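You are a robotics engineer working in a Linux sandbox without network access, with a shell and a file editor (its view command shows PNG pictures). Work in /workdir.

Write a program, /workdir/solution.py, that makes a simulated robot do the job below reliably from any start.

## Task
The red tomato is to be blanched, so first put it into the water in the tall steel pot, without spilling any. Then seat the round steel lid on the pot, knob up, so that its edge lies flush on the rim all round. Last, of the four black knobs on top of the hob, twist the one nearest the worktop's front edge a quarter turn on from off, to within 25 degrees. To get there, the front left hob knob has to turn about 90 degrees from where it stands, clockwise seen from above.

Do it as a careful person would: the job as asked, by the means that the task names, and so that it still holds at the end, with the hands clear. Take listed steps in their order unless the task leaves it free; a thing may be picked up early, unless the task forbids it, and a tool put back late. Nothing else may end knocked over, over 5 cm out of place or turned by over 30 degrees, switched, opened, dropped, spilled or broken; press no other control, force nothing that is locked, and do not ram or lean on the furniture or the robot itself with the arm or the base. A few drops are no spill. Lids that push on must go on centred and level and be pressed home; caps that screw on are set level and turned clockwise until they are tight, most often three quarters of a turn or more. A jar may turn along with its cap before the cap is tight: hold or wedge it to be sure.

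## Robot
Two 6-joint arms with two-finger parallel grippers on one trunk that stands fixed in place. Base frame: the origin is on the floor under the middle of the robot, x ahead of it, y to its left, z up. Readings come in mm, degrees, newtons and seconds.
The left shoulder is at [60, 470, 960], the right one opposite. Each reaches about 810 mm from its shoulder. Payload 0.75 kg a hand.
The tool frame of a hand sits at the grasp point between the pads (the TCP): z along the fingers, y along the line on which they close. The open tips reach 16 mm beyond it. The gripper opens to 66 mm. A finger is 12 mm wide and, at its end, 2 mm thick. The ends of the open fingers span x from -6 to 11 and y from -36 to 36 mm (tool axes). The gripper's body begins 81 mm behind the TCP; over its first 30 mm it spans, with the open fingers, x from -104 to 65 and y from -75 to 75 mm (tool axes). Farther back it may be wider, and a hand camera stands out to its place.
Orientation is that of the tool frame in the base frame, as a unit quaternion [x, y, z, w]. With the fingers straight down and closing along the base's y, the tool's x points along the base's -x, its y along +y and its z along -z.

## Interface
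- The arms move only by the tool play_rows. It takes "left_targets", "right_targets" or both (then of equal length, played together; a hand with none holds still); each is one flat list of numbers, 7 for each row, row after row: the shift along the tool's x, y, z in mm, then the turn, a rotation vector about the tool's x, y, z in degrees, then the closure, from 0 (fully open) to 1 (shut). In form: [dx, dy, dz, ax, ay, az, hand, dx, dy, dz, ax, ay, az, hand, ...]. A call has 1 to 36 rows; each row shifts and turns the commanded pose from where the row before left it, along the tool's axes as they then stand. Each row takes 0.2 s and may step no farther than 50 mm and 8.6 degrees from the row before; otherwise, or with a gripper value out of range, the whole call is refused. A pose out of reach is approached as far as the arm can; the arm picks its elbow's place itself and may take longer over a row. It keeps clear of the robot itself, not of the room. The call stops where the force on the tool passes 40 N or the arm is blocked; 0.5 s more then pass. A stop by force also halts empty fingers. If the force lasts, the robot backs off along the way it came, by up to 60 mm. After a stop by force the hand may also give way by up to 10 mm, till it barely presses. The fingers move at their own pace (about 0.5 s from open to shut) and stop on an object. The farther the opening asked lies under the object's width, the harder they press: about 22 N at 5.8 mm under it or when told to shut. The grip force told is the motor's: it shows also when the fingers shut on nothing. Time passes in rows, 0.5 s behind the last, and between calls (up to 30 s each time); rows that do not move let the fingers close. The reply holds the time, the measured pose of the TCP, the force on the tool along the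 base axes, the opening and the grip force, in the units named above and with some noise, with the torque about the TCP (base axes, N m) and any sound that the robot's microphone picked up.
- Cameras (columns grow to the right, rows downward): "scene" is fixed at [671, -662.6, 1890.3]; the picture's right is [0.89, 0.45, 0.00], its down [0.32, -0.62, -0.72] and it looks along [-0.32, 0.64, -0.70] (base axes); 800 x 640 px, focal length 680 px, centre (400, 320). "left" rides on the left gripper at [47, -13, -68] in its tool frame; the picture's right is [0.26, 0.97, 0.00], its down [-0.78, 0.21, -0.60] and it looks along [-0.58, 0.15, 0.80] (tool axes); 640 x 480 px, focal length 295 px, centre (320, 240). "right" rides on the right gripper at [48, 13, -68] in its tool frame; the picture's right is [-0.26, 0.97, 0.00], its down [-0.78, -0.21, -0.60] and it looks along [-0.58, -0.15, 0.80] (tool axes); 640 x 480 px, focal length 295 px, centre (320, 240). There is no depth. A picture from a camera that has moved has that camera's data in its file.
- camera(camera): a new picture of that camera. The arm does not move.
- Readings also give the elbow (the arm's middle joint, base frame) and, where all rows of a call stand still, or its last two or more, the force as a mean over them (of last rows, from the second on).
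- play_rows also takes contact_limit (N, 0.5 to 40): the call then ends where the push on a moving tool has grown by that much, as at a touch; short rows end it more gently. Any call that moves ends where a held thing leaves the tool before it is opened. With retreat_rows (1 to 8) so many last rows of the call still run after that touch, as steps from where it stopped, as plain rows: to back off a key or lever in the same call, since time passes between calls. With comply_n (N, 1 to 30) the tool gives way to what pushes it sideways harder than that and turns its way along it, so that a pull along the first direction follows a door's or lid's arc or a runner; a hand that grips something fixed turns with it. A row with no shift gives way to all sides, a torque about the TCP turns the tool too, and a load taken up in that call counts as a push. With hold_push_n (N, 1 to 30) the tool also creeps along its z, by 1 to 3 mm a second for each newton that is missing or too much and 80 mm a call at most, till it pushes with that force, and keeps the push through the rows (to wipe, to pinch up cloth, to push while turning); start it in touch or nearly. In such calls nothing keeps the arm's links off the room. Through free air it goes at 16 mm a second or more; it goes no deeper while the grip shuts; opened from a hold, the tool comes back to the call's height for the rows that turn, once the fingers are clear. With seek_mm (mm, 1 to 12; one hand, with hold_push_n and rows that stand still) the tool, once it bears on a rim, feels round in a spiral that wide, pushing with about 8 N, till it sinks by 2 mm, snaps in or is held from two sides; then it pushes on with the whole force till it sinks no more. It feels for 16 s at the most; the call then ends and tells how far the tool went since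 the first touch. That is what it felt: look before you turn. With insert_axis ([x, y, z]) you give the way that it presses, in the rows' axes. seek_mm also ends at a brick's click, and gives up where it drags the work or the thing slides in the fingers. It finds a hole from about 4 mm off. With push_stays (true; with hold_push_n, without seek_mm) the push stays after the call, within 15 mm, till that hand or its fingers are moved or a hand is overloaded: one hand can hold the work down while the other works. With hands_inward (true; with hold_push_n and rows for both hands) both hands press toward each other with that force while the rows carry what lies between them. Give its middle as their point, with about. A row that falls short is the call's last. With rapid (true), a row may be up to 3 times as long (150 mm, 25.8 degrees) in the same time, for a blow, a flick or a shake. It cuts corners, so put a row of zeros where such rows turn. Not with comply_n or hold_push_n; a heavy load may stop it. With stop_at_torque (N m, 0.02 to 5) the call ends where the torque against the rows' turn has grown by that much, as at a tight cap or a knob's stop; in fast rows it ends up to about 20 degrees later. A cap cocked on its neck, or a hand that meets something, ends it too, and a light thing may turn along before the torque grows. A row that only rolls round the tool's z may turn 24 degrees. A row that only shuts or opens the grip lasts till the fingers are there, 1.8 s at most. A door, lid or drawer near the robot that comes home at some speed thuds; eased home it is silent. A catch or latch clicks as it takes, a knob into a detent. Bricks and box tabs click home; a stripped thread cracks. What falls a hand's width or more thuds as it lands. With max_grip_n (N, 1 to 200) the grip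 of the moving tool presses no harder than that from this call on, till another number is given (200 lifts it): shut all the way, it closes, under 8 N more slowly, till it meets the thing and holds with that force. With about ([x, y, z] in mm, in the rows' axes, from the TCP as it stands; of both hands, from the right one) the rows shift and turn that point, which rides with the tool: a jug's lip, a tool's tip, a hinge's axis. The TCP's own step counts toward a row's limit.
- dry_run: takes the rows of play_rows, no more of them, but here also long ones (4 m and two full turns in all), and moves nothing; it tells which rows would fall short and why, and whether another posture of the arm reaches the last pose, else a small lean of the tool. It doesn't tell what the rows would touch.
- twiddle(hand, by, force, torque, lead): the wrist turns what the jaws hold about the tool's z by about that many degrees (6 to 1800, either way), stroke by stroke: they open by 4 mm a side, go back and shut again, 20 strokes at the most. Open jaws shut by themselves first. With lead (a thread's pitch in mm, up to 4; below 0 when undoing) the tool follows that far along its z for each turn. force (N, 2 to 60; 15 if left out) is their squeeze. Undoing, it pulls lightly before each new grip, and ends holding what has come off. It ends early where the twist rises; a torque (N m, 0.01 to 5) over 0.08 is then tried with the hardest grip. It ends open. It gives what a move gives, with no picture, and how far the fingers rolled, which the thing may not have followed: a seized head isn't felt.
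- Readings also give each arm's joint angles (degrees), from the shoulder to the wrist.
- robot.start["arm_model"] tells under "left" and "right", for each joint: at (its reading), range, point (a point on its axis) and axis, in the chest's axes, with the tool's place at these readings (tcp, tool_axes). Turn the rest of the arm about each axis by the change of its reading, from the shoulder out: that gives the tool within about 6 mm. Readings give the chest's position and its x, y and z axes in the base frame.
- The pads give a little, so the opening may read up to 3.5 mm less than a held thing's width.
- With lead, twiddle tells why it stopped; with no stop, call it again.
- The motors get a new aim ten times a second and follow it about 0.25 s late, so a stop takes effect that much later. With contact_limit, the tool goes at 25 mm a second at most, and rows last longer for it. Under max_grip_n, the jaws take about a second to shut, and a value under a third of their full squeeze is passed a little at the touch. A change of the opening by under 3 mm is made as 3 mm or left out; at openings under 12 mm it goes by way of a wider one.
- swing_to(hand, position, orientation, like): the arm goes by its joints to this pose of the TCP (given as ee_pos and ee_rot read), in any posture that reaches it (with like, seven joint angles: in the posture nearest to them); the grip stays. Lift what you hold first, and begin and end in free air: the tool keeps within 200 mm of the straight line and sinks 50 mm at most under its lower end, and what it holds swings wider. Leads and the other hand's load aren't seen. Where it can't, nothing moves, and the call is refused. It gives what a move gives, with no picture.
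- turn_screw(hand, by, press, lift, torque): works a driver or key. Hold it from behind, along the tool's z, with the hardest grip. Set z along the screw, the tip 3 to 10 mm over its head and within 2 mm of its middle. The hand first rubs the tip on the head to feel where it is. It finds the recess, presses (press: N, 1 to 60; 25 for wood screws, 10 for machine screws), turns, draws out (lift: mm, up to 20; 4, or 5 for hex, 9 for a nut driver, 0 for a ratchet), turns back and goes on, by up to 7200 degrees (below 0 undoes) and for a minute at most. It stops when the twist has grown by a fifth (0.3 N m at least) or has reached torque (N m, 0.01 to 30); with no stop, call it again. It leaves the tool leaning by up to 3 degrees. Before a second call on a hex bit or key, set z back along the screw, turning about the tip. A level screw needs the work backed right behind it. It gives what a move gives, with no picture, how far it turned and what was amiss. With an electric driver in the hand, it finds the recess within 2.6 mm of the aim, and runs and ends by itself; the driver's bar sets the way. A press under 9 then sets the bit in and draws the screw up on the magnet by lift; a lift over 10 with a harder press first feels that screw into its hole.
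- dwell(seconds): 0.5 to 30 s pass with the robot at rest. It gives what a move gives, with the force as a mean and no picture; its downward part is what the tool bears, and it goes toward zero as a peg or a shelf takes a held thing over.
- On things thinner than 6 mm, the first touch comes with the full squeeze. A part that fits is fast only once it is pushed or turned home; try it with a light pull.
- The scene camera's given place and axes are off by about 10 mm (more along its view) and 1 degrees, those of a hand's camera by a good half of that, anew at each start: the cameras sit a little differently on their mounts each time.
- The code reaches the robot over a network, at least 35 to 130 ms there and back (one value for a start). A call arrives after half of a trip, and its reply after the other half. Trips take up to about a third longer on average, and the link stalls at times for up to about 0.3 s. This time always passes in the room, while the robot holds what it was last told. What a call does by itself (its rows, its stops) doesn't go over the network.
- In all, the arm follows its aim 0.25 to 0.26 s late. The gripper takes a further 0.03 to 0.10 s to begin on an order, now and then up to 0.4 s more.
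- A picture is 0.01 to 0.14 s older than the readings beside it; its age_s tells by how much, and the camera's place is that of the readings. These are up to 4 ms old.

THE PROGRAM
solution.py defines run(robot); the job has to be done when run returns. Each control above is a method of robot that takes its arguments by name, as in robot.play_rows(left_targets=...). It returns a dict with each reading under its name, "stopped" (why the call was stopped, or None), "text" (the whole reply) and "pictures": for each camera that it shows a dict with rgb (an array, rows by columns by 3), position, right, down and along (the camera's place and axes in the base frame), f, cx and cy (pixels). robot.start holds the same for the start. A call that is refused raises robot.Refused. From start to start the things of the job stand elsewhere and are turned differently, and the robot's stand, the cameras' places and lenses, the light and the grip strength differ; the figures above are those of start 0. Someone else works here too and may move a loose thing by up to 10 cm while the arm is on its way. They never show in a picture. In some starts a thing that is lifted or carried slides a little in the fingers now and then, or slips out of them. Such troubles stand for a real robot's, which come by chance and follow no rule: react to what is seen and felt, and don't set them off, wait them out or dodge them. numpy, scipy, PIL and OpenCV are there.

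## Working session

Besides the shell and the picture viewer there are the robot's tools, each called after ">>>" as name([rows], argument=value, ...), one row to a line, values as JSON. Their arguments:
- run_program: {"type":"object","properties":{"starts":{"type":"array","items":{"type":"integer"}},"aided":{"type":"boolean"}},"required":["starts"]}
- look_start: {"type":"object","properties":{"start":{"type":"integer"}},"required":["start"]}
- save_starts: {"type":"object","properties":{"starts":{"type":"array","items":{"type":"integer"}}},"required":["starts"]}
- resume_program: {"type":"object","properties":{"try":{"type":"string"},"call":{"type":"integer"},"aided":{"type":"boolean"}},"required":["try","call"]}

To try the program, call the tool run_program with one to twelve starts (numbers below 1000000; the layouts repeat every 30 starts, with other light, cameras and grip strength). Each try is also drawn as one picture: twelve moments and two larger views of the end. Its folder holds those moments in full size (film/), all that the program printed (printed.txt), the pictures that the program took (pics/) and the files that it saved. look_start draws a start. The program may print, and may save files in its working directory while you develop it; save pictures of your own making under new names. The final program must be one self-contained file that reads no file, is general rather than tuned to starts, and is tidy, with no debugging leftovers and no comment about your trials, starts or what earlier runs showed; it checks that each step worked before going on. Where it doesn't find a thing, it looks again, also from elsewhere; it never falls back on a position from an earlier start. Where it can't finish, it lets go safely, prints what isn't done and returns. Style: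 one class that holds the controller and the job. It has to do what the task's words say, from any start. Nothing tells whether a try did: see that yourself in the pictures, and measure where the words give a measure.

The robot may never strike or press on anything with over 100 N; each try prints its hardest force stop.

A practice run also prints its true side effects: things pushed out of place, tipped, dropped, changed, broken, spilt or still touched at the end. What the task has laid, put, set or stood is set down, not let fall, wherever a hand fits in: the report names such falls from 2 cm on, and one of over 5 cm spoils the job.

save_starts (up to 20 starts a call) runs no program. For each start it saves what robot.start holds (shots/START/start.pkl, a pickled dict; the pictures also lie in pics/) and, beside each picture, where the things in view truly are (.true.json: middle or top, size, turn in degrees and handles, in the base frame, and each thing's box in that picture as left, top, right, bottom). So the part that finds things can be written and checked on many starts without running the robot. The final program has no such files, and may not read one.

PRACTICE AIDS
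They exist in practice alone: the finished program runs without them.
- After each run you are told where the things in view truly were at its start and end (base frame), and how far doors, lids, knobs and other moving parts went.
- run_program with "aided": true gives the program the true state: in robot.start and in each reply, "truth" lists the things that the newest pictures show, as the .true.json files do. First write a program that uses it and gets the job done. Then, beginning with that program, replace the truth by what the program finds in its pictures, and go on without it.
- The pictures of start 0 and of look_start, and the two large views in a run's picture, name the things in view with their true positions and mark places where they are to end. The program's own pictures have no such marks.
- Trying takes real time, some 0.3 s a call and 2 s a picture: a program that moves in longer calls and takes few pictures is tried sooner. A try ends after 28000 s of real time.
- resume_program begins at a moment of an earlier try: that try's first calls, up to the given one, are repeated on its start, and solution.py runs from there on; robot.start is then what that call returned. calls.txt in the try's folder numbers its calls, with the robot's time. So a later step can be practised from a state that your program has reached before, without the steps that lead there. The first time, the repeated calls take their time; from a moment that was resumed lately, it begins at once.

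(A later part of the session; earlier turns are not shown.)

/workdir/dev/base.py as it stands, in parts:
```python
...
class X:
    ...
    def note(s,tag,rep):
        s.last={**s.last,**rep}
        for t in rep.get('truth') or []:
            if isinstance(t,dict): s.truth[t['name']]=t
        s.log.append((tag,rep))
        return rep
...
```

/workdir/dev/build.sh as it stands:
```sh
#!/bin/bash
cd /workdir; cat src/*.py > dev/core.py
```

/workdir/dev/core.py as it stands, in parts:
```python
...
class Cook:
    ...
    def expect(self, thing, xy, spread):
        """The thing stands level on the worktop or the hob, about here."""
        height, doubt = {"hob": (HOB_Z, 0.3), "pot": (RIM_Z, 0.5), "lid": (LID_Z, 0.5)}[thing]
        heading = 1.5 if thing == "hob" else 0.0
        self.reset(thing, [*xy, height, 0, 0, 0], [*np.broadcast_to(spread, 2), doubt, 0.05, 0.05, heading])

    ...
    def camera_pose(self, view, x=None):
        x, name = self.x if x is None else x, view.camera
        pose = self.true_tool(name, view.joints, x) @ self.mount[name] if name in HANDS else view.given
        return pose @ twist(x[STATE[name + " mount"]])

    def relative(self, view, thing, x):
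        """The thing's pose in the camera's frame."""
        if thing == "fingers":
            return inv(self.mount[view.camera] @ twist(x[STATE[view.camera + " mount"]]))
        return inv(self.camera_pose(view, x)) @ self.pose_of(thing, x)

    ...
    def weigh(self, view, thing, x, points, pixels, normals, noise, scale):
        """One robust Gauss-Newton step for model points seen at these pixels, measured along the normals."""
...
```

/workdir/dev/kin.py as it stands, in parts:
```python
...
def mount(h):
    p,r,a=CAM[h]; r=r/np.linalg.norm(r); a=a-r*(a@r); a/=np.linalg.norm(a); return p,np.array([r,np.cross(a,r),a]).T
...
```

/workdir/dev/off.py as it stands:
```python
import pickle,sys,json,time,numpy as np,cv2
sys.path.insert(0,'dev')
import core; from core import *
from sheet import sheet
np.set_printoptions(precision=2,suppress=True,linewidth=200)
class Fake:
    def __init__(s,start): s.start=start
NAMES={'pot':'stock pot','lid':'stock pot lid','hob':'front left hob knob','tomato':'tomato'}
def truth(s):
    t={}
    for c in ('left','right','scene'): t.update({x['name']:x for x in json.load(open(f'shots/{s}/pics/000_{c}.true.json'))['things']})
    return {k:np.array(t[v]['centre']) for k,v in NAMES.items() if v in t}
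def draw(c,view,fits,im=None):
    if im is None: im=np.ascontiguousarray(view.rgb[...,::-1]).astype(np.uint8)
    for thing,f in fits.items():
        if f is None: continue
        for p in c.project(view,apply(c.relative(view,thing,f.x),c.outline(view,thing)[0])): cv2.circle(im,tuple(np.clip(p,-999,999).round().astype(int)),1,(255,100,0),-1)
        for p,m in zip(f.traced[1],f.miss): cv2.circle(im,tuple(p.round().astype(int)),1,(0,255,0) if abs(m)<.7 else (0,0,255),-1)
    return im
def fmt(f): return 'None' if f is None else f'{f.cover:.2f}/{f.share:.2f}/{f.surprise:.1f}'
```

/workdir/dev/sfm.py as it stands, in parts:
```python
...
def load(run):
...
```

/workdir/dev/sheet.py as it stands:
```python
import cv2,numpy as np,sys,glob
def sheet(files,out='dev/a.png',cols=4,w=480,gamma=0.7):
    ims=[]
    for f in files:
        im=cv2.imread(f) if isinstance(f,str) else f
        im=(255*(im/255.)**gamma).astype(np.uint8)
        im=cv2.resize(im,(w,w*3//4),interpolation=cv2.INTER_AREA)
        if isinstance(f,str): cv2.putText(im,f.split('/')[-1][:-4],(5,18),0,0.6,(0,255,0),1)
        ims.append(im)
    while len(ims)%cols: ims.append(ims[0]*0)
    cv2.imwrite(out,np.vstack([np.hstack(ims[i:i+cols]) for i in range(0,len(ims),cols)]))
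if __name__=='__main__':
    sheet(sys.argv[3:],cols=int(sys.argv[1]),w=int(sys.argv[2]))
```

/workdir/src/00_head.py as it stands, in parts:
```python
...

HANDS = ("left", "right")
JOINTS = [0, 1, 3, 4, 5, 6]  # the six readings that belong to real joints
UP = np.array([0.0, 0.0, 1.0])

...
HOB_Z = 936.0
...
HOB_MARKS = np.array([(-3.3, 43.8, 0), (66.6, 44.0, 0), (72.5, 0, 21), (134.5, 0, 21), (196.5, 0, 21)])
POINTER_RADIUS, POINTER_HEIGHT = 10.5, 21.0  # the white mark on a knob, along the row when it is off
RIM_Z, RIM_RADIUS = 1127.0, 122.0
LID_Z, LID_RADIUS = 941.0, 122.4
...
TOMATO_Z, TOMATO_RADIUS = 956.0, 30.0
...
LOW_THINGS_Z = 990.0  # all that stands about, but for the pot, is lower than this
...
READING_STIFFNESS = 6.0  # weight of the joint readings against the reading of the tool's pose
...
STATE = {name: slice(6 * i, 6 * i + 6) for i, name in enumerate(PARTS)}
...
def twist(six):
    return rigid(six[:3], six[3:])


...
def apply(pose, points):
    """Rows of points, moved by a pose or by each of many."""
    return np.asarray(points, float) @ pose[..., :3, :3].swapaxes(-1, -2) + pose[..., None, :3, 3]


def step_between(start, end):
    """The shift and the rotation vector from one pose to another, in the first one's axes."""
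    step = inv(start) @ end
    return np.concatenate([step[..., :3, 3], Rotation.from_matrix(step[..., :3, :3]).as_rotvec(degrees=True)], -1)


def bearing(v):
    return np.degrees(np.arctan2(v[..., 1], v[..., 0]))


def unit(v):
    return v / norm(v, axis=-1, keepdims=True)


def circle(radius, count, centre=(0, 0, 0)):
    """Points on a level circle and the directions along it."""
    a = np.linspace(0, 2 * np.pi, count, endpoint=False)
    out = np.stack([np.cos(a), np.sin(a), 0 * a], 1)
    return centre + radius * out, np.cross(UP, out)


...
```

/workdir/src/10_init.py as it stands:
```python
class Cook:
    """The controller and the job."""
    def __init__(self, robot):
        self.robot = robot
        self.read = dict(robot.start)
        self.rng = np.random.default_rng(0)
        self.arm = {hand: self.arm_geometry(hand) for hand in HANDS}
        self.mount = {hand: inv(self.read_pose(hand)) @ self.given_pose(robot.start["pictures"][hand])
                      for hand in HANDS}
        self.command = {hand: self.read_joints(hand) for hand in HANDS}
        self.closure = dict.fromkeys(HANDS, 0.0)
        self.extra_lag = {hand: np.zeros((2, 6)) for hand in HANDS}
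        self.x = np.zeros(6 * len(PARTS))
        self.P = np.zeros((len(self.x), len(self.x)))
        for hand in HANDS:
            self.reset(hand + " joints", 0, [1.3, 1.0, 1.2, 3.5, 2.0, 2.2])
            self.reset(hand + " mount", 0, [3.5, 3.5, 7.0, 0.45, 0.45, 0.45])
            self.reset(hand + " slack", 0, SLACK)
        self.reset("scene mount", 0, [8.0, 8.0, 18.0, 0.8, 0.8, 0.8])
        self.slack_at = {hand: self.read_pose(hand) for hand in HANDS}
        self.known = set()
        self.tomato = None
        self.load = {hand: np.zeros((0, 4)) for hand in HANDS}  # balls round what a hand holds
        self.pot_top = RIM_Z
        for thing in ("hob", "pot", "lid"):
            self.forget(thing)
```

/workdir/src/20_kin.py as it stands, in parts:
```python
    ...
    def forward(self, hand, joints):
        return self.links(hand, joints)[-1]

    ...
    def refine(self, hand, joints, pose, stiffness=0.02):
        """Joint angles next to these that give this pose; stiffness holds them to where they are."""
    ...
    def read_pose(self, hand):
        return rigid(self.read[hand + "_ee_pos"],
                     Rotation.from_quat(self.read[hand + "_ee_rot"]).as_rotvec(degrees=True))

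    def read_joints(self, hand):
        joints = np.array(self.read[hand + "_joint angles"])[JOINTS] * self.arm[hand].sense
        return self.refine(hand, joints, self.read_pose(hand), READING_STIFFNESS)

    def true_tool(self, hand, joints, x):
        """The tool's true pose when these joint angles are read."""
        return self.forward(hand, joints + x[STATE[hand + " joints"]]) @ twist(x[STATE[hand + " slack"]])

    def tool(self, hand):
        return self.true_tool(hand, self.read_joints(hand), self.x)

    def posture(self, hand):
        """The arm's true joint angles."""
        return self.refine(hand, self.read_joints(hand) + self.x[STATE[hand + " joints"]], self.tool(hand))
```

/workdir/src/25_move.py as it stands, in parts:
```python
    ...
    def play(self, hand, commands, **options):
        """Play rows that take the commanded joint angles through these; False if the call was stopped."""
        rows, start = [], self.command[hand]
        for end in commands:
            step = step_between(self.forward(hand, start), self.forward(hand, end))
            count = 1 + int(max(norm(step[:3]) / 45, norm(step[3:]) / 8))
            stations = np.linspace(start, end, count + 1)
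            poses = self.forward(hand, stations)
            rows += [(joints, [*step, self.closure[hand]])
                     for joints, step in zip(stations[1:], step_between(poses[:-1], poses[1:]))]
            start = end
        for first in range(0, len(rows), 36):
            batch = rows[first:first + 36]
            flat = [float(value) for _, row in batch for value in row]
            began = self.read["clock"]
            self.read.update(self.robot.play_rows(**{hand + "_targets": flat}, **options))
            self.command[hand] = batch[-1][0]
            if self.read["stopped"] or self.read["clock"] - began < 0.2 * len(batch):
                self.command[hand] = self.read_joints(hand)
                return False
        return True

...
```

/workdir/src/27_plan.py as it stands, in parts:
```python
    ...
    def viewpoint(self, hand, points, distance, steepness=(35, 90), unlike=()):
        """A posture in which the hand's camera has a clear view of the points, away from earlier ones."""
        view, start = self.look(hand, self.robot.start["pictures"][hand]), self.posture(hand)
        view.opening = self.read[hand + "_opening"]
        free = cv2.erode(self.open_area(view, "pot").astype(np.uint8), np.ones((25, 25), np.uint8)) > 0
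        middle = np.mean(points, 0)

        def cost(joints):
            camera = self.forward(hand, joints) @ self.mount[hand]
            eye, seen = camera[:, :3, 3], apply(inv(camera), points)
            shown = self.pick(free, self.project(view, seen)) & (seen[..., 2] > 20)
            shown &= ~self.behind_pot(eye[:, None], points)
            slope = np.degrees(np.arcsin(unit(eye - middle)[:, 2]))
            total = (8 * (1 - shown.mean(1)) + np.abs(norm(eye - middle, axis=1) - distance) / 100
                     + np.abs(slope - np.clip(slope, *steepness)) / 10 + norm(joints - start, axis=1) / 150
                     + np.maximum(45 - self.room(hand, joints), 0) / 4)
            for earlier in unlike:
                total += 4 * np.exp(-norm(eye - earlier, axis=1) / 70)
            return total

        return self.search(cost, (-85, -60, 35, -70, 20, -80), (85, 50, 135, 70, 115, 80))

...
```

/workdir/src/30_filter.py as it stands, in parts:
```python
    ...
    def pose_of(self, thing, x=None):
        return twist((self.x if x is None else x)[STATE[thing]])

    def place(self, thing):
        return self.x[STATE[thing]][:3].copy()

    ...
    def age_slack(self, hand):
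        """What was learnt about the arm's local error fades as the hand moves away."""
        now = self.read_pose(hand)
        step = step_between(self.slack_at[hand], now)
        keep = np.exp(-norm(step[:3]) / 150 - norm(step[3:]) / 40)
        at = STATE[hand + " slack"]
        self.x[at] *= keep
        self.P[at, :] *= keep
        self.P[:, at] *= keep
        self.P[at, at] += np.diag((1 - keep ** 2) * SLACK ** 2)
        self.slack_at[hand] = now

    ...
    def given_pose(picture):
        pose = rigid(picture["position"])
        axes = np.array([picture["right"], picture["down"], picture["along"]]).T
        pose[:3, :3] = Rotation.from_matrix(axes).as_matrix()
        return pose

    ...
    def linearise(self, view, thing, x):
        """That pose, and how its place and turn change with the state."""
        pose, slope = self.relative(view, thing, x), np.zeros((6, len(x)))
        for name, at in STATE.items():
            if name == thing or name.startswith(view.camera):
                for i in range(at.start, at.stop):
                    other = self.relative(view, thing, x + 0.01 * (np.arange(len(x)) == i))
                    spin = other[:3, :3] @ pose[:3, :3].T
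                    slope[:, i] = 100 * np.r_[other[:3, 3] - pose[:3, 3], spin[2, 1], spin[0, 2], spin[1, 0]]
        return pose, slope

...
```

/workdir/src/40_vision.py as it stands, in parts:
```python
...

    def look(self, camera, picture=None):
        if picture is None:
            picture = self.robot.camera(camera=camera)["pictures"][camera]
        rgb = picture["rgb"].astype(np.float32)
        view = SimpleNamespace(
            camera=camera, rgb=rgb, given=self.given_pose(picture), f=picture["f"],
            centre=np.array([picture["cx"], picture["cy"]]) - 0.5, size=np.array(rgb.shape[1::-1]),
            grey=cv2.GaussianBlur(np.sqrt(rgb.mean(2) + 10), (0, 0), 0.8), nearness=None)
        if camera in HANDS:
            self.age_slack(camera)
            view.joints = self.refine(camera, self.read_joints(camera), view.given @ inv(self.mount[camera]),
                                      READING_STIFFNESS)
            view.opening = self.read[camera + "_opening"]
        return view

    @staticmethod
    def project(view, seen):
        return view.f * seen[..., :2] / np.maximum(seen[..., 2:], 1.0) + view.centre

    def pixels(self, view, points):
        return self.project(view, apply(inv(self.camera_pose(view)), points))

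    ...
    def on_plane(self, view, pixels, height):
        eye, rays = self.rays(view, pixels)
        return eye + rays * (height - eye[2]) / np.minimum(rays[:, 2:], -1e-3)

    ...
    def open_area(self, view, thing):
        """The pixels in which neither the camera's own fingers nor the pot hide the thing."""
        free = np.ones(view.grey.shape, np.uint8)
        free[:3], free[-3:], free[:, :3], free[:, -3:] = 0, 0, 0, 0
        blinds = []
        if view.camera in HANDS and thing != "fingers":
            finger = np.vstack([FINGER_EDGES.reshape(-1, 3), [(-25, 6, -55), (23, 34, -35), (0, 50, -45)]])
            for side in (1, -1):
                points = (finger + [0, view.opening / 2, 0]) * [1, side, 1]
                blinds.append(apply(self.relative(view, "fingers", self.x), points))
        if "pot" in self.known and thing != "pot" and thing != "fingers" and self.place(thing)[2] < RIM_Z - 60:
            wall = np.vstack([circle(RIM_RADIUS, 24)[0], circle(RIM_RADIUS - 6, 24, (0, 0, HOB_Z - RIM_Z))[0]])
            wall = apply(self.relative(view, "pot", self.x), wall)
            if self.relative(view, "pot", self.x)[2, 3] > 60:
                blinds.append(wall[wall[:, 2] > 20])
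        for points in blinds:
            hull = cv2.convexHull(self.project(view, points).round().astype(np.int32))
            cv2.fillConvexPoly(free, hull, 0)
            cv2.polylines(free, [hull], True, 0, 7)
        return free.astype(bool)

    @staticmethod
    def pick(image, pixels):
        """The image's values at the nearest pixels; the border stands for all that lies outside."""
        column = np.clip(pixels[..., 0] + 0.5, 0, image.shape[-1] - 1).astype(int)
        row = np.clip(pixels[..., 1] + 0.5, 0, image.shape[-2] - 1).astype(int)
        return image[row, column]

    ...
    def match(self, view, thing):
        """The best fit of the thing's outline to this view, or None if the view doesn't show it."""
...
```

View /workdir/start0/pics/000_scene.png

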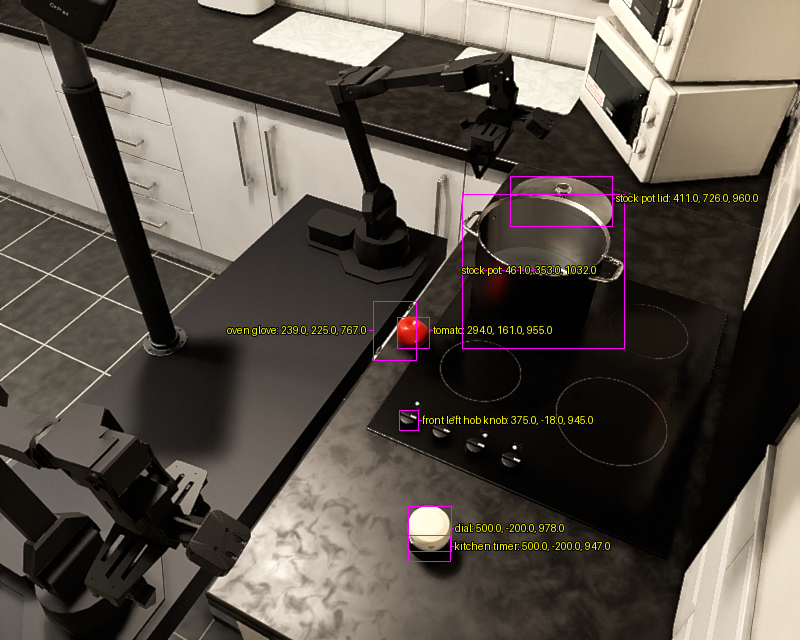

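```bash
cd /workdir && cat dev/tom.py dev/t3.py; python3 -c "
import pickle,numpy as np
V=pickle.load(open('dev/posed.pkl','rb'))
print(len(V),V[0].keys(),V[0]['T'])
import collections
print(collections.Counter((v['thing'],v['cam']) for v in V))
L=pickle.load(open('dev/layouts.pkl','rb'))
for s in range(30): print(s,{k:np.round(v[:2]).astype(int).tolist() for k,v in L[s].items()})
"
```

```text
from ortho import *
ims=[];seen=set();g=np.mgrid[-40:40:1.,-40:40:1.,-32:36:1.].reshape(3,-1).T;keep=np.ones(len(g),bool);n=0
for v in V:
    key=tuple(v['pose'][:3,3].round())
    if key in seen: continue
    seen.add(key)
    o=v['T']['tomato'];px,d=proj(v,o)
    if v['cam']=='scene' or d<50 or d>450 or not(0<px[0]<640 and 0<px[1]<480): continue
    dd=unit(o-v['pose'][:3,3]);a=unit(np.cross(dd,UP));b=np.cross(dd,a)
    im=warp(v,o,a,b,80,80,4);cv2.circle(im,(160,160),124,(0,255,0),1);cv2.putText(im,f'el{np.degrees(np.arcsin(-dd[2])):.0f} az{np.degrees(np.arctan2(dd[1],dd[0])):.0f} d{np.linalg.norm(o-v["pose"][:3,3]):.0f}',(3,15),0,.5,(0,255,0));ims.append(im)
ims=ims[:18]
while len(ims)%6: ims.append(ims[0]*0)
cv2.imwrite('dev/a.png',np.vstack([np.hstack(ims[i:i+6]) for i in range(0,len(ims),6)]))
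from off import *
for run in('004_start3','004_start20'):
    log=pickle.load(open(f'runs/{run}/log.pkl','rb'));c=Cook(Fake(log[0][1]));print(c.arm['left']);E=[];M={'left':[],'right':[]}
    for i,(t,r) in enumerate(log):
        c.read.update(r)
        for h in HANDS:
            if t.startswith('cam'):
                if h in r['pictures']: M[h].append(step_between(c.mount[h],inv(c.read_pose(h))@c.given_pose(r['pictures'][h])))
                continue
            raw=np.array(c.read[h+'_joint angles'])[JOINTS]*c.arm[h].sense
            E.append(np.r_[step_between(c.forward(h,raw),c.read_pose(h)),c.read_joints(h)-raw,c.solve(h,c.read_pose(h))-c.read_joints(h)])
    E=np.array(E);print(E.mean(0),E.std(0),sep='\n')
    for h in HANDS: print(np.mean(M[h],0),np.std(M[h],0)); print((c.mount[h]@twist(np.mean(M[h],0))).round(4).tolist())
111 dict_keys(['run', 'cam', 'thing', 'pose', 'f', 'centre', 'rgb', 'T']) {'hob': array([ 374.85316595, -217.97135751,    0.        ]), 'pot': array([524.04890274, 177.13724042,   0.        ]), 'lid': array([367.9968732 , 498.78214743,   0.        ]), 'tomato': array([294., -39., 955.])}
Counter({('lid', 'left'): 27, ('hob', 'right'): 24, ('pot', 'left'): 21, ('hob', 'left'): 21, ('pot', 'scene'): 3, ('hob', 'scene'): 3, ('lid', 'scene'): 3, ('fingers', 'left'): 3, ('fingers', 'right'): 3, ('pot', 'right'): 3})Traceback (most recent call last):
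  File "<string>", line 8, in <module>
    for s in range(30): print(s,{k:np.round(v[:2]).astype(int).tolist() for k,v in L[s].items()})
                                            ~^^^^
TypeError: 'float' object is not subscriptable
```

```bash
cd /workdir && python3 -c "
import pickle,numpy as np
L=pickle.load(open('dev/layouts.pkl','rb'))
print(L[0])
for s in range(30): print(s,{k:np.round(L[s][k][:2]).astype(int).tolist() for k in ('hob','tomato','pot','lid')})
"; cd /workdir && ./dev/build.sh && python3 dev/tom.py
```

```text
{'pot': array([ 461.,  353., 1032.]), 'lid': array([411., 726., 960.]), 'hob': array([375., -18., 945.]), 'tomato': array([294., 161., 955.]), 'yaw': 175.0}
0 {'hob': [375, -18], 'tomato': [294, 161], 'pot': [461, 353], 'lid': [411, 726]}
1 {'hob': [425, 32], 'tomato': [344, 211], 'pot': [580, 417], 'lid': [499, 743]}
2 {'hob': [475, -218], 'tomato': [394, -39], 'pot': [494, 161], 'lid': [513, 516]}
3 {'hob': [375, -218], 'tomato': [294, -39], 'pot': [524, 176], 'lid': [368, 498]}
4 {'hob': [475, -218], 'tomato': [394, -39], 'pot': [605, 121], 'lid': [537, 500]}
5 {'hob': [375, -218], 'tomato': [294, -39], 'pot': [512, 185], 'lid': [357, 533]}
6 {'hob': [375, -218], 'tomato': [294, -39], 'pot': [422, 208], 'lid': [422, 513]}
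7 {'hob': [375, -218], 'tomato': [294, -39], 'pot': [469, 200], 'lid': [379, 555]}
8 {'hob': [575, -218], 'tomato': [494, -39], 'pot': [623, 137], 'lid': [570, 480]}
9 {'hob': [375, -218], 'tomato': [294, -39], 'pot': [468, 184], 'lid': [409, 514]}
10 {'hob': [375, -218], 'tomato': [294, -39], 'pot': [488, 188], 'lid': [375, 535]}
11 {'hob': [375, -218], 'tomato': [294, -39], 'pot': [424, 145], 'lid': [393, 519]}
12 {'hob': [475, -218], 'tomato': [394, -39], 'pot': [546, 183], 'lid': [518, 523]}
13 {'hob': [375, -218], 'tomato': [294, -39], 'pot': [437, 177], 'lid': [350, 560]}
14 {'hob': [475, -218], 'tomato': [394, -39], 'pot': [510, 212], 'lid': [542, 525]}
15 {'hob': [475, -218], 'tomato': [394, -39], 'pot': [524, 155], 'lid': [538, 449]}
16 {'hob': [475, -218], 'tomato': [394, -39], 'pot': [594, 204], 'lid': [455, 540]}
17 {'hob': [475, -218], 'tomato': [394, -39], 'pot': [493, 161], 'lid': [483, 534]}
18 {'hob': [375, -218], 'tomato': [294, -39], 'pot': [421, 189], 'lid': [361, 539]}
19 {'hob': [375, -218], 'tomato': [294, -39], 'pot': [409, 124], 'lid': [410, 527]}
20 {'hob': [375, -218], 'tomato': [294, -39], 'pot': [533, 191], 'lid': [441, 514]}
21 {'hob': [375, -18], 'tomato': [294, 161], 'pot': [507, 378], 'lid': [358, 733]}
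22 {'hob': [375, -218], 'tomato': [294, -39], 'pot': [467, 197], 'lid': [484, 536]}
23 {'hob': [375, -218], 'tomato': [294, -39], 'pot': [414, 163], 'lid': [441, 469]}
24 {'hob': [375, -218], 'tomato': [294, -39], 'pot': [429, 147], 'lid': [508, 449]}
25 {'hob': [475, -218], 'tomato': [394, -39], 'pot': [606, 202], 'lid': [449, 522]}
26 {'hob': [375, -218], 'tomato': [294, -39], 'pot': [499, 126], 'lid': [417, 513]}
27 {'hob': [375, -218], 'tomato': [294, -39], 'pot': [421, 153], 'lid': [397, 510]}
28 {'hob': [575, -268], 'tomato': [494, -89], 'pot': [620, 133], 'lid': [613, 469]}
29 {'hob': [575, -218], 'tomato': [494, -39], 'pot': [625, 175], 'lid': [570, 480]}Traceback (most recent call last):
  File "/workdir/dev/tom.py", line 8, in <module>
    if v['cam']=='scene' or d<50 or d>450 or not(0<px[0]<640 and 0<px[1]<480): continue
                                                 ^^^^^^^^^^^
ValueError: The truth value of an array with more than one element is ambiguous. Use a.any() or a.all()
```

View /workdir/dev/a.png

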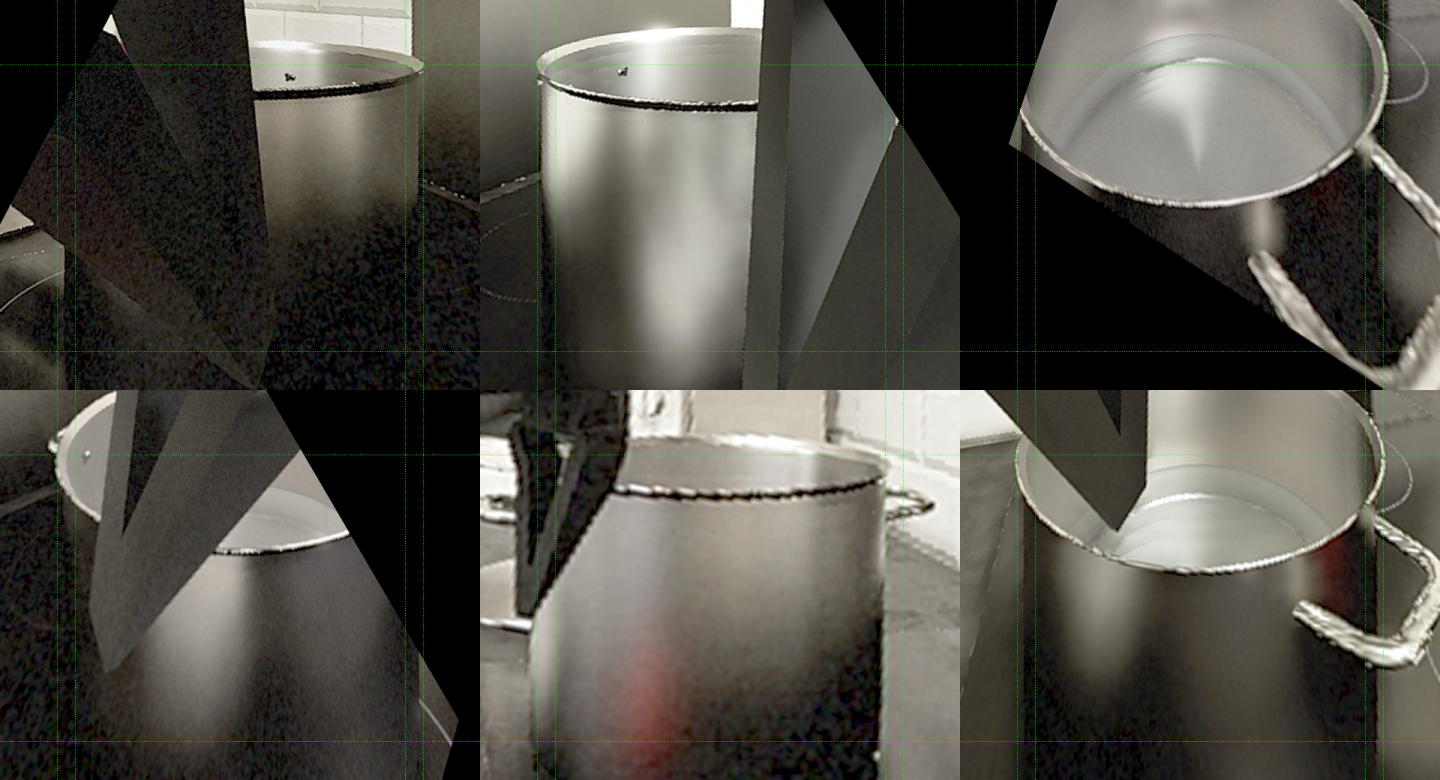

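```bash
cd /workdir && python3 - <<'E'
import re
def sub(f,a,b,n=1):
    s=open(f).read(); assert s.count(a)>=1,(f,a); s=s.replace(a,b) if n==0 else s.replace(a,b,n); open(f,'w').write(s)
# cached joint readings
sub('src/10_init.py','''        self.command = {hand: self.read_joints(hand) for hand in HANDS}
''','''        self.joints = {hand: self.read_joints(hand) for hand in HANDS}
        self.command = dict(self.joints)
''')
sub('src/10_init.py','''        self.slack_at = {hand: self.read_pose(hand) for hand in HANDS}
''','''        self.slack_at = dict(self.joints)
''')
sub('src/10_init.py','''        self.tomato = None
''','''        self.tomato = None
        self.held = None  # the lid's pose in the tool's frame, while it is in the hand
''')
sub('src/20_kin.py','''    def true_tool(self''','''    def note(self, reply):
        self.read.update(reply)
        self.joints = {hand: self.read_joints(hand) for hand in HANDS}

    def true_tool(self''')
sub('src/20_kin.py','return self.true_tool(hand, self.read_joints(hand), self.x)','return self.true_tool(hand, self.joints[hand], self.x)')
sub('src/20_kin.py','return self.refine(hand, self.read_joints(hand) + self.x','return self.refine(hand, self.joints[hand] + self.x')
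sub('src/25_move.py','self.read_joints(hand)','self.joints[hand]',0)
sub('src/25_move.py','self.read.update(','self.note(',0)
sub('src/30_filter.py','''        return twist((self.x if x is None else x)[STATE[thing]])
''','''        x = self.x if x is None else x
        if thing == "lid" and self.held is not None:
            return self.true_tool(CARRIER, self.joints[CARRIER], x) @ self.held @ twist(x[STATE[thing]])
        return twist(x[STATE[thing]])
''')
sub('src/30_filter.py','return self.x[STATE[thing]][:3].copy()','return self.pose_of(thing)[:3, 3]')
sub('src/30_filter.py','''        now = self.read_pose(hand)
        step = step_between(self.slack_at[hand], now)
''','''        step = step_between(self.forward(hand, self.slack_at[hand]), self.forward(hand, self.joints[hand]))
''')
sub('src/30_filter.py','self.slack_at[hand] = now','self.slack_at[hand] = self.joints[hand]')
sub('src/30_filter.py','''        for name, at in STATE.items():
            if name == thing or name.startswith(view.camera):
''','''        movers = (thing, view.camera, CARRIER) if thing == "lid" else (thing, view.camera)
        for name, at in STATE.items():
            if name.startswith(movers):
''')
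sub('src/40_vision.py','''            self.age_slack(camera)
            view.joints = self.refine(camera, self.read_joints(camera), view.given @ inv(self.mount[camera]),
                                      READING_STIFFNESS)
            view.opening = self.read[camera + "_opening"]
        return view
''','''            view.joints = self.joints[camera] = self.refine(
                camera, self.joints[camera], view.given @ inv(self.mount[camera]), READING_STIFFNESS)
            view.opening = self.read[camera + "_opening"]
        for hand in HANDS:
            self.age_slack(hand)
        return view
''')
sub('src/27_plan.py','''        view, start = self.look(hand, self.robot.start["pictures"][hand]), self.posture(hand)
        view.opening = self.read[hand + "_opening"]
        free = cv2.erode(self.open_area(view, "pot").astype(np.uint8), np.ones((25, 25), np.uint8)) > 0
''','''        view, start = self.view_of(hand, self.robot.start["pictures"][hand]), self.posture(hand)
        free = cv2.erode(self.open_area(view, "pot").astype(np.uint8), np.ones((25, 25), np.uint8)) > 0
''')
s=open('src/40_vision.py').read()
a=s.index('    def look(');b=s.index('    @staticmethod\n    def project')
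s=s[:a]+'''    def view_of(self, camera, picture):
        rgb = picture["rgb"].astype(np.float32)
        red, green, blue = cv2.GaussianBlur(rgb, (0, 0), 1.0).transpose(2, 0, 1)
        view = SimpleNamespace(
            camera=camera, rgb=rgb, given=self.given_pose(picture), f=picture["f"],
            centre=np.array([picture["cx"], picture["cy"]]) - 0.5, size=np.array(rgb.shape[1::-1]),
            grey=cv2.GaussianBlur(np.sqrt(rgb.mean(2) + 10), (0, 0), 0.8), nearness=None,
            red=(red > 1.9 * np.maximum(green, blue) + 8).astype(np.uint8))
        if camera in HANDS:
            view.joints = self.refine(camera, self.joints[camera], view.given @ inv(self.mount[camera]),
                                      READING_STIFFNESS)
            view.opening = self.read[camera + "_opening"]
        return view

    def look(self, camera):
        view = self.view_of(camera, self.robot.camera(camera=camera)["pictures"][camera])
        if camera in HANDS:
            self.joints[camera] = view.joints
        for hand in HANDS:
            self.age_slack(hand)
        return view

'''+s[b:]
open('src/40_vision.py','w').write(s)
sub('src/00_head.py','''HANDS = ("left", "right")
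''','''HANDS = ("left", "right")
CARRIER, WATCHER = HANDS  # the pot stands on the left arm's side
''')
sub('src/40_vision.py','''        if "pot" in self.known and thing != "pot" and thing != "fingers" and self.place(thing)[2] < RIM_Z - 60:
''','''        low = thing == "tomato" or thing in ("hob", "lid") and self.place(thing)[2] < RIM_Z - 60
        if "pot" in self.known and low:
''')
E
cat > src/45_find.py <<'E'

    def red_balls(self, view, free):
        """For each round red patch: the eye, the direction of its middle, its distance if it is the tomato, and its outline's rays."""
        balls = []
        for contour in cv2.findContours(view.red, cv2.RETR_EXTERNAL, cv2.CHAIN_APPROX_NONE)[0]:
            edge = contour[self.pick(free, contour)]
            if len(edge) < 25:
                continue
            eye, rays = self.rays(view, edge)
            keep = np.ones(len(rays), bool)
            for dent in (0.0, 0.03, 0.05, 0.06, 0.06):
                cone = np.linalg.lstsq(rays[keep], np.ones(keep.sum()), rcond=None)[0]
                half = np.arccos(min(1 / norm(cone), 0.99999))
                bulge = np.arccos(np.minimum(rays @ unit(cone), 1)) / half - 1
                keep = bulge > -dent
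            on = np.abs(bulge) < 0.1
            out = unit(rays[on] - np.outer(rays[on] @ unit(cone), unit(cone)))
            balls.append((eye, unit(cone), TOMATO_RADIUS / np.sin(half), rays[on], on.mean(), norm(out.mean(0)) if on.any() else 1))
        return balls
E
./dev/build.sh; cat > dev/t8.py <<'E'
from off import *
ims=[]
for s in range(40):
    st=pickle.load(open(f'shots/{s}/start.pkl','rb'));c=Cook(Fake(st));T=truth(s)
    v=c.view_of('scene',st['pictures']['scene']);o=f'{s} '
    for eye,ax,d,r,share,lop in c.red_balls(v,c.open_area(v,'tomato')):
        t=(TOMATO_Z-eye[2])/ax[2];p=eye+ax*t
        o+=f'| {(p-T["tomato"])[:2].round()} {t/d:.2f} {share:.2f} {lop:.2f} n{len(r)} '
    print(o)
    px=c.pixels(v,T['tomato'][None])[0].astype(int);im=np.ascontiguousarray(v.rgb[...,::-1]).astype(np.uint8);im=(255*(im/255.)**.6).astype(np.uint8)
    im=cv2.resize(im[px[1]-36:px[1]+36,px[0]-36:px[0]+36],None,fx=2,fy=2,interpolation=0);m=cv2.resize(v.red[px[1]-36:px[1]+36,px[0]-36:px[0]+36],None,fx=2,fy=2,interpolation=0)
    cv2.drawContours(im,cv2.findContours(m,0,1)[0],-1,(0,255,0),1);ims.append(im)
cv2.imwrite('dev/a.png',np.vstack([np.hstack(ims[i:i+10]) for i in range(0,40,10)]))
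E
python3 dev/t8.py
```

```text
0 | [-22.  11.] 1.15 0.51 0.47 n49 | [ 68. 218.] 1.45 0.39 0.34 n39 
1 | [15. 14.] 1.09 1.00 0.01 n88 | [1748.  835.] 3.26 0.39 0.67 n32 
2 | [ 3. 25.] 1.11 0.90 0.12 n103 | [250. 136.] 1.61 0.21 0.38 n23 | [ 85. 208.] 1.53 0.29 0.31 n36 
3 | [20. 17.] 1.07 0.90 0.11 n112 | [228. 251.] 0.74 0.21 0.40 n13 
4 | [-16. -21.] 1.07 0.86 0.18 n114 | [296.  75.] 0.92 0.20 0.30 n16 | [138. 163.] 0.77 0.37 0.30 n28 
5 | [  6. -25.] 1.10 0.70 0.39 n70 
6 | [-15.  15.] 1.08 0.89 0.13 n106 | [259. 194.] 1.21 0.20 0.31 n17 | [ 83. 255.] 0.68 0.33 0.39 n19 
7 | [ 21. -42.] 1.07 0.89 0.04 n89 | [284.  21.] 0.52 0.26 0.32 n10 | [2821.   51.] 2.65 0.50 0.69 n35 
8 | [379. 113.] 0.92 0.21 0.07 n17 | [ 4. -5.] 1.08 0.86 0.17 n101 | [ 77. 152.] 1.36 0.36 0.29 n43 
9 | [ 6. -2.] 1.08 0.80 0.09 n66 
10 | [ -5. -34.] 1.06 0.86 0.17 n109 | [274.  99.] 0.80 0.19 0.36 n12 | [154. 200.] 0.54 0.38 0.49 n18 
11 | [21.  1.] 1.06 0.58 0.41 n42 
12 | [16. 30.] 1.15 0.95 0.06 n97 | [175. 269.] 1.42 0.37 0.35 n35 
13 | [-7. 20.] 1.11 0.88 0.14 n110 | [296. 152.] 1.36 0.17 0.02 n18 | [ 98. 235.] 1.17 0.41 0.46 n43 
14 | [-1.  9.] 1.07 0.88 0.08 n89 | [131. 113.] 0.38 0.19 0.20 n5 
15 | [-14.  10.] 1.02 0.92 0.12 n117 | [ 22. 211.] 1.65 0.25 0.31 n36 
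16 | [-27. -42.] 1.05 0.50 0.33 n45 
17 | [-21.  -2.] 1.04 0.82 0.10 n81 | [80. 38.] 1.31 0.22 0.50 n18 | [4061.  273.] 4.33 0.33 0.56 n24 
18 | [-18. -31.] 1.07 0.90 0.10 n104 | [ 76. 170.] 0.54 0.42 0.23 n20 | [285. 169.] 1.36 0.17 0.08 n17 
19 | [72. 52.] 0.53 0.42 0.62 n15 | [17. -4.] 1.09 0.88 0.11 n84 | [122.  16.] 0.46 0.37 0.32 n13 
20 | [764. 464.] 1.18 0.41 0.83 n27 | [1026.  304.] 8.91 0.61 0.90 n190 | [  7. -12.] 1.09 0.88 0.09 n76 
21 | [ 11. -12.] 1.11 0.78 0.30 n81 | [132. 246.] 0.89 0.40 0.38 n27 
22 | [23. -2.] 1.06 1.00 0.01 n100 
23 | [-3.  6.] 1.06 0.86 0.11 n101 | [115.  61.] 0.90 0.42 0.63 n30 
24 | [ 17. -46.] 1.06 1.00 0.02 n101 
25 | [804. 167.] 4.47 0.48 0.84 n68 | [-5. -9.] 1.05 0.90 0.11 n82 
26 | [ 15. -20.] 1.06 0.99 0.03 n94 
27 | [ -2. -44.] 1.07 0.76 0.27 n54 
28 | [-13.  -2.] 1.09 0.88 0.15 n115 | [266. 100.] 1.05 0.19 0.30 n17 | [ 89. 215.] 1.16 0.36 0.32 n37 
29 | [-22.  20.] 1.07 1.00 0.03 n93 
30 | [ 40. -38.] 1.11 1.00 0.01 n88 | [231.  61.] 1.08 0.35 0.38 n23 | [2512.  997.] 5.69 0.55 0.26 n94 
31 | [6. 1.] 1.07 0.99 0.03 n105 | [1651.  825.] 1.81 0.45 0.67 n29 
32 | [ 1. 14.] 1.03 0.91 0.11 n79 
33 | [372.  12.] 0.76 0.24 0.56 n13 | [ 13. -15.] 1.07 0.85 0.20 n92 | [187. 250.] 0.65 0.43 0.30 n22 
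34 | [625. 187.] 0.40 0.24 0.44 n7 | [394. 281.] 8.12 0.73 0.94 n284 | [660. 100.] 1.49 0.25 0.65 n22 | [-11.   8.] 1.10 0.69 0.44 n65 
35 | [32.  8.] 1.06 0.91 0.07 n73 
36 | [8. 3.] 1.07 0.87 0.17 n108 | [370.  97.] 0.82 0.21 0.44 n15 | [ 97. 261.] 0.97 0.40 0.48 n35 
37 | [22. 27.] 1.06 0.84 0.07 n64 
38 | [  6. -24.] 1.07 0.91 0.11 n120 | [106. 129.] 1.26 0.38 0.33 n47 
39 | [-13.  29.] 1.06 0.78 0.14 n64 
```

View /workdir/dev/a.png

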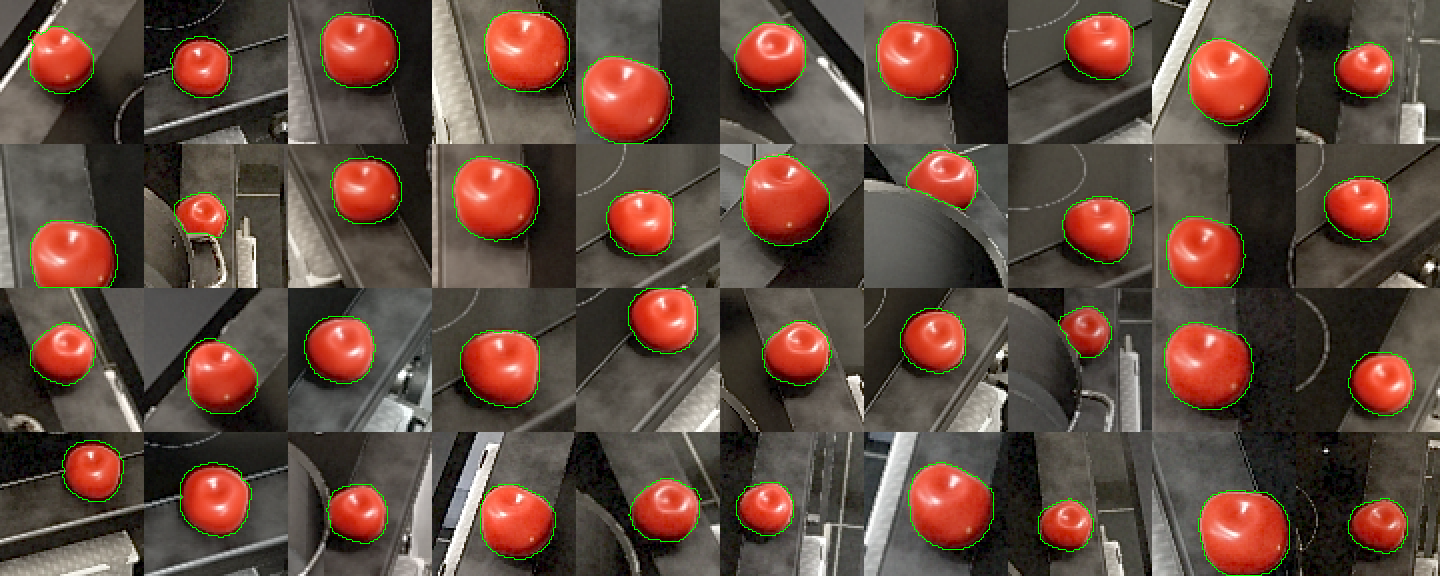

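```bash
cd /workdir && python3 - <<'E'
def sub(f,a,b,n=1):
    s=open(f).read(); assert s.count(a)>=1,(f,a); s=s.replace(a,b) if n==0 else s.replace(a,b,n); open(f,'w').write(s)
sub('src/40_vision.py','cv2.GaussianBlur(rgb, (0, 0), 1.0)','cv2.GaussianBlur(rgb, (0, 0), 0.8)')
sub('src/40_vision.py','red=(red > 1.9 * np.maximum(green, blue) + 8).astype(np.uint8))','redness=red - 2 * np.maximum(green, blue))')
sub('src/40_vision.py','''        blinds = []
''','''        if thing != "tomato":
            free[cv2.dilate(view.redness, np.ones((9, 9))) > 25] = 0
        blinds = []
''')
sub('src/40_vision.py','''        if "pot" in self.known and low:
''','''        if thing == "pot" and self.place("lid")[2] > RIM_Z - 10:
            blinds.append(apply(self.relative(view, "lid", self.x), circle(LID_RADIUS, 24)[0]))
        if "pot" in self.known and low:
''')
sub('src/40_vision.py','''            wall = apply(self.relative(view, "pot", self.x), wall)
            if self.relative(view, "pot", self.x)[2, 3] > 60:
                blinds.append(wall[wall[:, 2] > 20])
        for points in blinds:
            hull = cv2.convexHull(self.project(view, points).round().astype(np.int32))
            cv2.fillConvexPoly(free, hull, 0)
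            cv2.polylines(free, [hull], True, 0, 7)
''','''            if self.relative(view, "pot", self.x)[2, 3] > 60:
                blinds.append(apply(self.relative(view, "pot", self.x), wall))
        for points in blinds:
            if np.any(points[:, 2] > 5):
                hull = cv2.convexHull(self.project(view, points[points[:, 2] > 5]).round().astype(np.int32))
                cv2.fillConvexPoly(free, hull, 0)
                cv2.polylines(free, [hull], True, 0, 7)
''')
E
cat > src/45_find.py <<'E'

    def spot(self, view, thing):
        """Fit the thing to this view and keep the result. Pot and lid are also sought round their last place."""
        fit = self.match(view, thing)
        if not (fit and fit.cover > 0.2 and fit.share > 0.6):
            standing = thing == "pot" or thing == "lid" and self.place(thing)[2] < LOW_THINGS_Z and self.held is None
            if not (standing and thing in self.known):
                return False
            before = self.x.copy(), self.P.copy()
            self.expect(thing, self.place(thing)[:2], 50)
            fit = self.match(view, thing)
            self.x, self.P = before
            if not (fit and fit.cover > 0.3 and fit.share > 0.7):
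                return False
        self.x, self.P = fit.x, fit.P
        self.known.add(thing)
        if thing == "hob" and view.camera in HANDS:
            self.spot_marks(view)
        return True

    def white_spots(self, view):
        """The middles of the small bright patches round the knobs."""
        area = np.zeros(view.grey.shape, np.uint8)
        corners = apply(self.pose_of("hob"), [(x, y, z) for x in (-28, 215) for y in (-24, 54) for z in (0, 21)])
        cv2.fillConvexPoly(area, cv2.convexHull(self.pixels(view, corners).round().astype(np.int32)), 1)
        area = (area > 0) & self.open_area(view, "hob")
        if area.sum() < 200:
            return np.zeros((0, 2))
        level = (np.median(view.grey[area]) + np.percentile(view.grey[area], 99.8)) / 2
        _, _, stats, middles = cv2.connectedComponentsWithStats((area & (view.grey > level)).astype(np.uint8))
        size = stats[:, cv2.CC_STAT_AREA] * (norm(self.on_plane(view, middles, HOB_Z + 10)
                                                  - self.camera_pose(view)[:3, 3], axis=1) / view.f) ** 2
        return middles[(size > 8) & (size < 90)]

    def spot_marks(self, view):
        """Sharpen the hob's place with the white marks on and beside its knobs."""
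        spots, marks = self.white_spots(view), apply(self.pose_of("hob"), HOB_MARKS)
        if not len(spots):
            return False
        gaps = norm(self.pixels(view, marks)[:, None] - spots, axis=-1)
        found = gaps.min(1) * norm(marks - self.camera_pose(view)[:3, 3], axis=1) / view.f < 7
        if found.sum() < 2:
            return False
        points, pixels = np.repeat(HOB_MARKS[found], 2, 0), np.repeat(spots[gaps.argmin(1)[found]], 2, 0)
        fit = self.weigh(view, "hob", self.x, points, pixels, np.tile(np.eye(2), (found.sum(), 1)), 0.7, 2.5)
        self.x, self.P = fit.x, fit.P
        return True

    def knob_angle(self, view):
        """How far the front knob's pointer stands clockwise from off, or None if the view doesn't show it."""
        spots = self.white_spots(view)
        if not len(spots):
            return None
        flat = apply(inv(self.pose_of("hob")), self.on_plane(view, spots, HOB_Z + POINTER_HEIGHT))[:, :2]
        off = np.abs(norm(flat, axis=1) - POINTER_RADIUS)
        return -bearing(flat[off.argmin()]) if off.min() < 4.5 else None

    def red_ball(self, view, height, free):
        """The middle of the reddest round patch that has the tomato's size if it lies at this height, or None."""
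        red, best, most = (view.redness > 12).astype(np.uint8), None, 25
        for contour in cv2.findContours(red, cv2.RETR_EXTERNAL, cv2.CHAIN_APPROX_NONE)[0]:
            edge = contour[self.pick(free, contour)]
            if len(edge) < 25:
                continue
            eye, rays = self.rays(view, edge)
            bulge = np.zeros(len(rays))
            for dent in (1.0, 0.03, 0.06, 0.08, 0.1):  # what hides the tomato only bites into its outline
                cone = np.linalg.lstsq(rays[bulge > -dent], np.ones(np.sum(bulge > -dent)), rcond=None)[0]
                half = np.arccos(min(1 / norm(cone), 0.99999))
                bulge = np.arccos(np.minimum(rays @ unit(cone), 1)) / half - 1
            distance = (height - eye[2]) / min(unit(cone)[2], -1e-3)
            inside = cv2.drawContours(np.zeros_like(red), [contour], 0, 1, cv2.FILLED) > 0
            redness = np.percentile(view.redness[inside], 75)
            if (np.mean(np.abs(bulge) < 0.12) > 0.5 and 0.8 < distance * np.sin(half) / TOMATO_RADIUS < 1.25
                    and redness > most):
                best, most = eye + distance * unit(cone), redness
            self.dbg = getattr(self, 'dbg', []) + [(eye + distance * unit(cone), np.mean(np.abs(bulge) < 0.12), distance * np.sin(half) / TOMATO_RADIUS, redness)]
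        return best

    def spot_tomato(self, view):
        found = self.red_ball(view, TOMATO_Z, self.open_area(view, "tomato"))
        if found is not None:
            self.tomato = found
        return found is not None
E
./dev/build.sh; cat > dev/t8.py <<'E'
from off import *
G=[];B=[]
for s in range(40):
    st=pickle.load(open(f'shots/{s}/start.pkl','rb'));c=Cook(Fake(st));T=truth(s)
    for cam in ('scene','left','right'):
        c.dbg=[];v=c.view_of(cam,st['pictures'][cam]);ok=c.spot_tomato(v)
        if (cam=='scene' and not ok) or ok and norm(c.tomato-T['tomato'])>60: print(s,cam,ok,c.tomato,T['tomato'],c.dbg)
        for d in c.dbg: (G if norm(d[0]-T['tomato'])<60 else B).append(d[1:])
G=np.array(G);B=np.array(B);print(len(G),np.percentile(G,[0,5,50,95,100],axis=0).T);print(len(B),np.percentile(B,[0,5,50,95,100],axis=0).T);print(B[B[:,2]>25])
E
python3 dev/t8.py
```

```text
42 [[  0.7    0.82   0.94   1.     1.  ]
 [  0.99   1.     1.04   1.11   1.21]
 [ 95.91 116.   137.58 151.08 159.5 ]]
46 [[  0.19   0.22   0.41   0.74   0.97]
 [  0.21   0.28   0.93   5.31   8.57]
 [ 13.75  15.09  34.04 159.24 188.47]]
[[  0.41   1.32  39.94]
 [  0.43   3.13 168.84]
 [  0.46   0.52  31.84]
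 [  0.34   1.43  48.88]
 [  0.51   0.66  31.03]
 [  0.46   0.45  38.66]
 [  0.54   2.57 146.95]
 [  0.38   1.26  53.02]
 [  0.38   1.33  34.23]
 [  0.45   1.07  41.57]
 [  0.31   1.6   39.47]
 [  0.61   1.39  38.66]
 [  0.52   4.11 154.88]
 [  0.48   0.47  33.68]
 [  0.52   0.44  52.65]
 [  0.48   0.21  32.19]
 [  0.3    0.27  29.24]
 [  0.33   0.93  74.94]
 [  0.74   8.57 188.47]
 [  0.56   0.86  52.71]
 [  0.97   4.86 158.8 ]
 [  0.65   0.22  90.49]
 [  0.38   1.05  33.85]
 [  0.52   0.93  31.87]
 [  0.73   5.46 148.65]
 [  0.54   1.7  158.81]
 [  0.66   0.42  29.56]
 [  0.19   0.4   74.69]
 [  0.77   6.62 142.32]
 [  0.19   1.14 159.38]
 [  0.39   0.89  32.34]
 [  0.39   1.17  50.49]]
```

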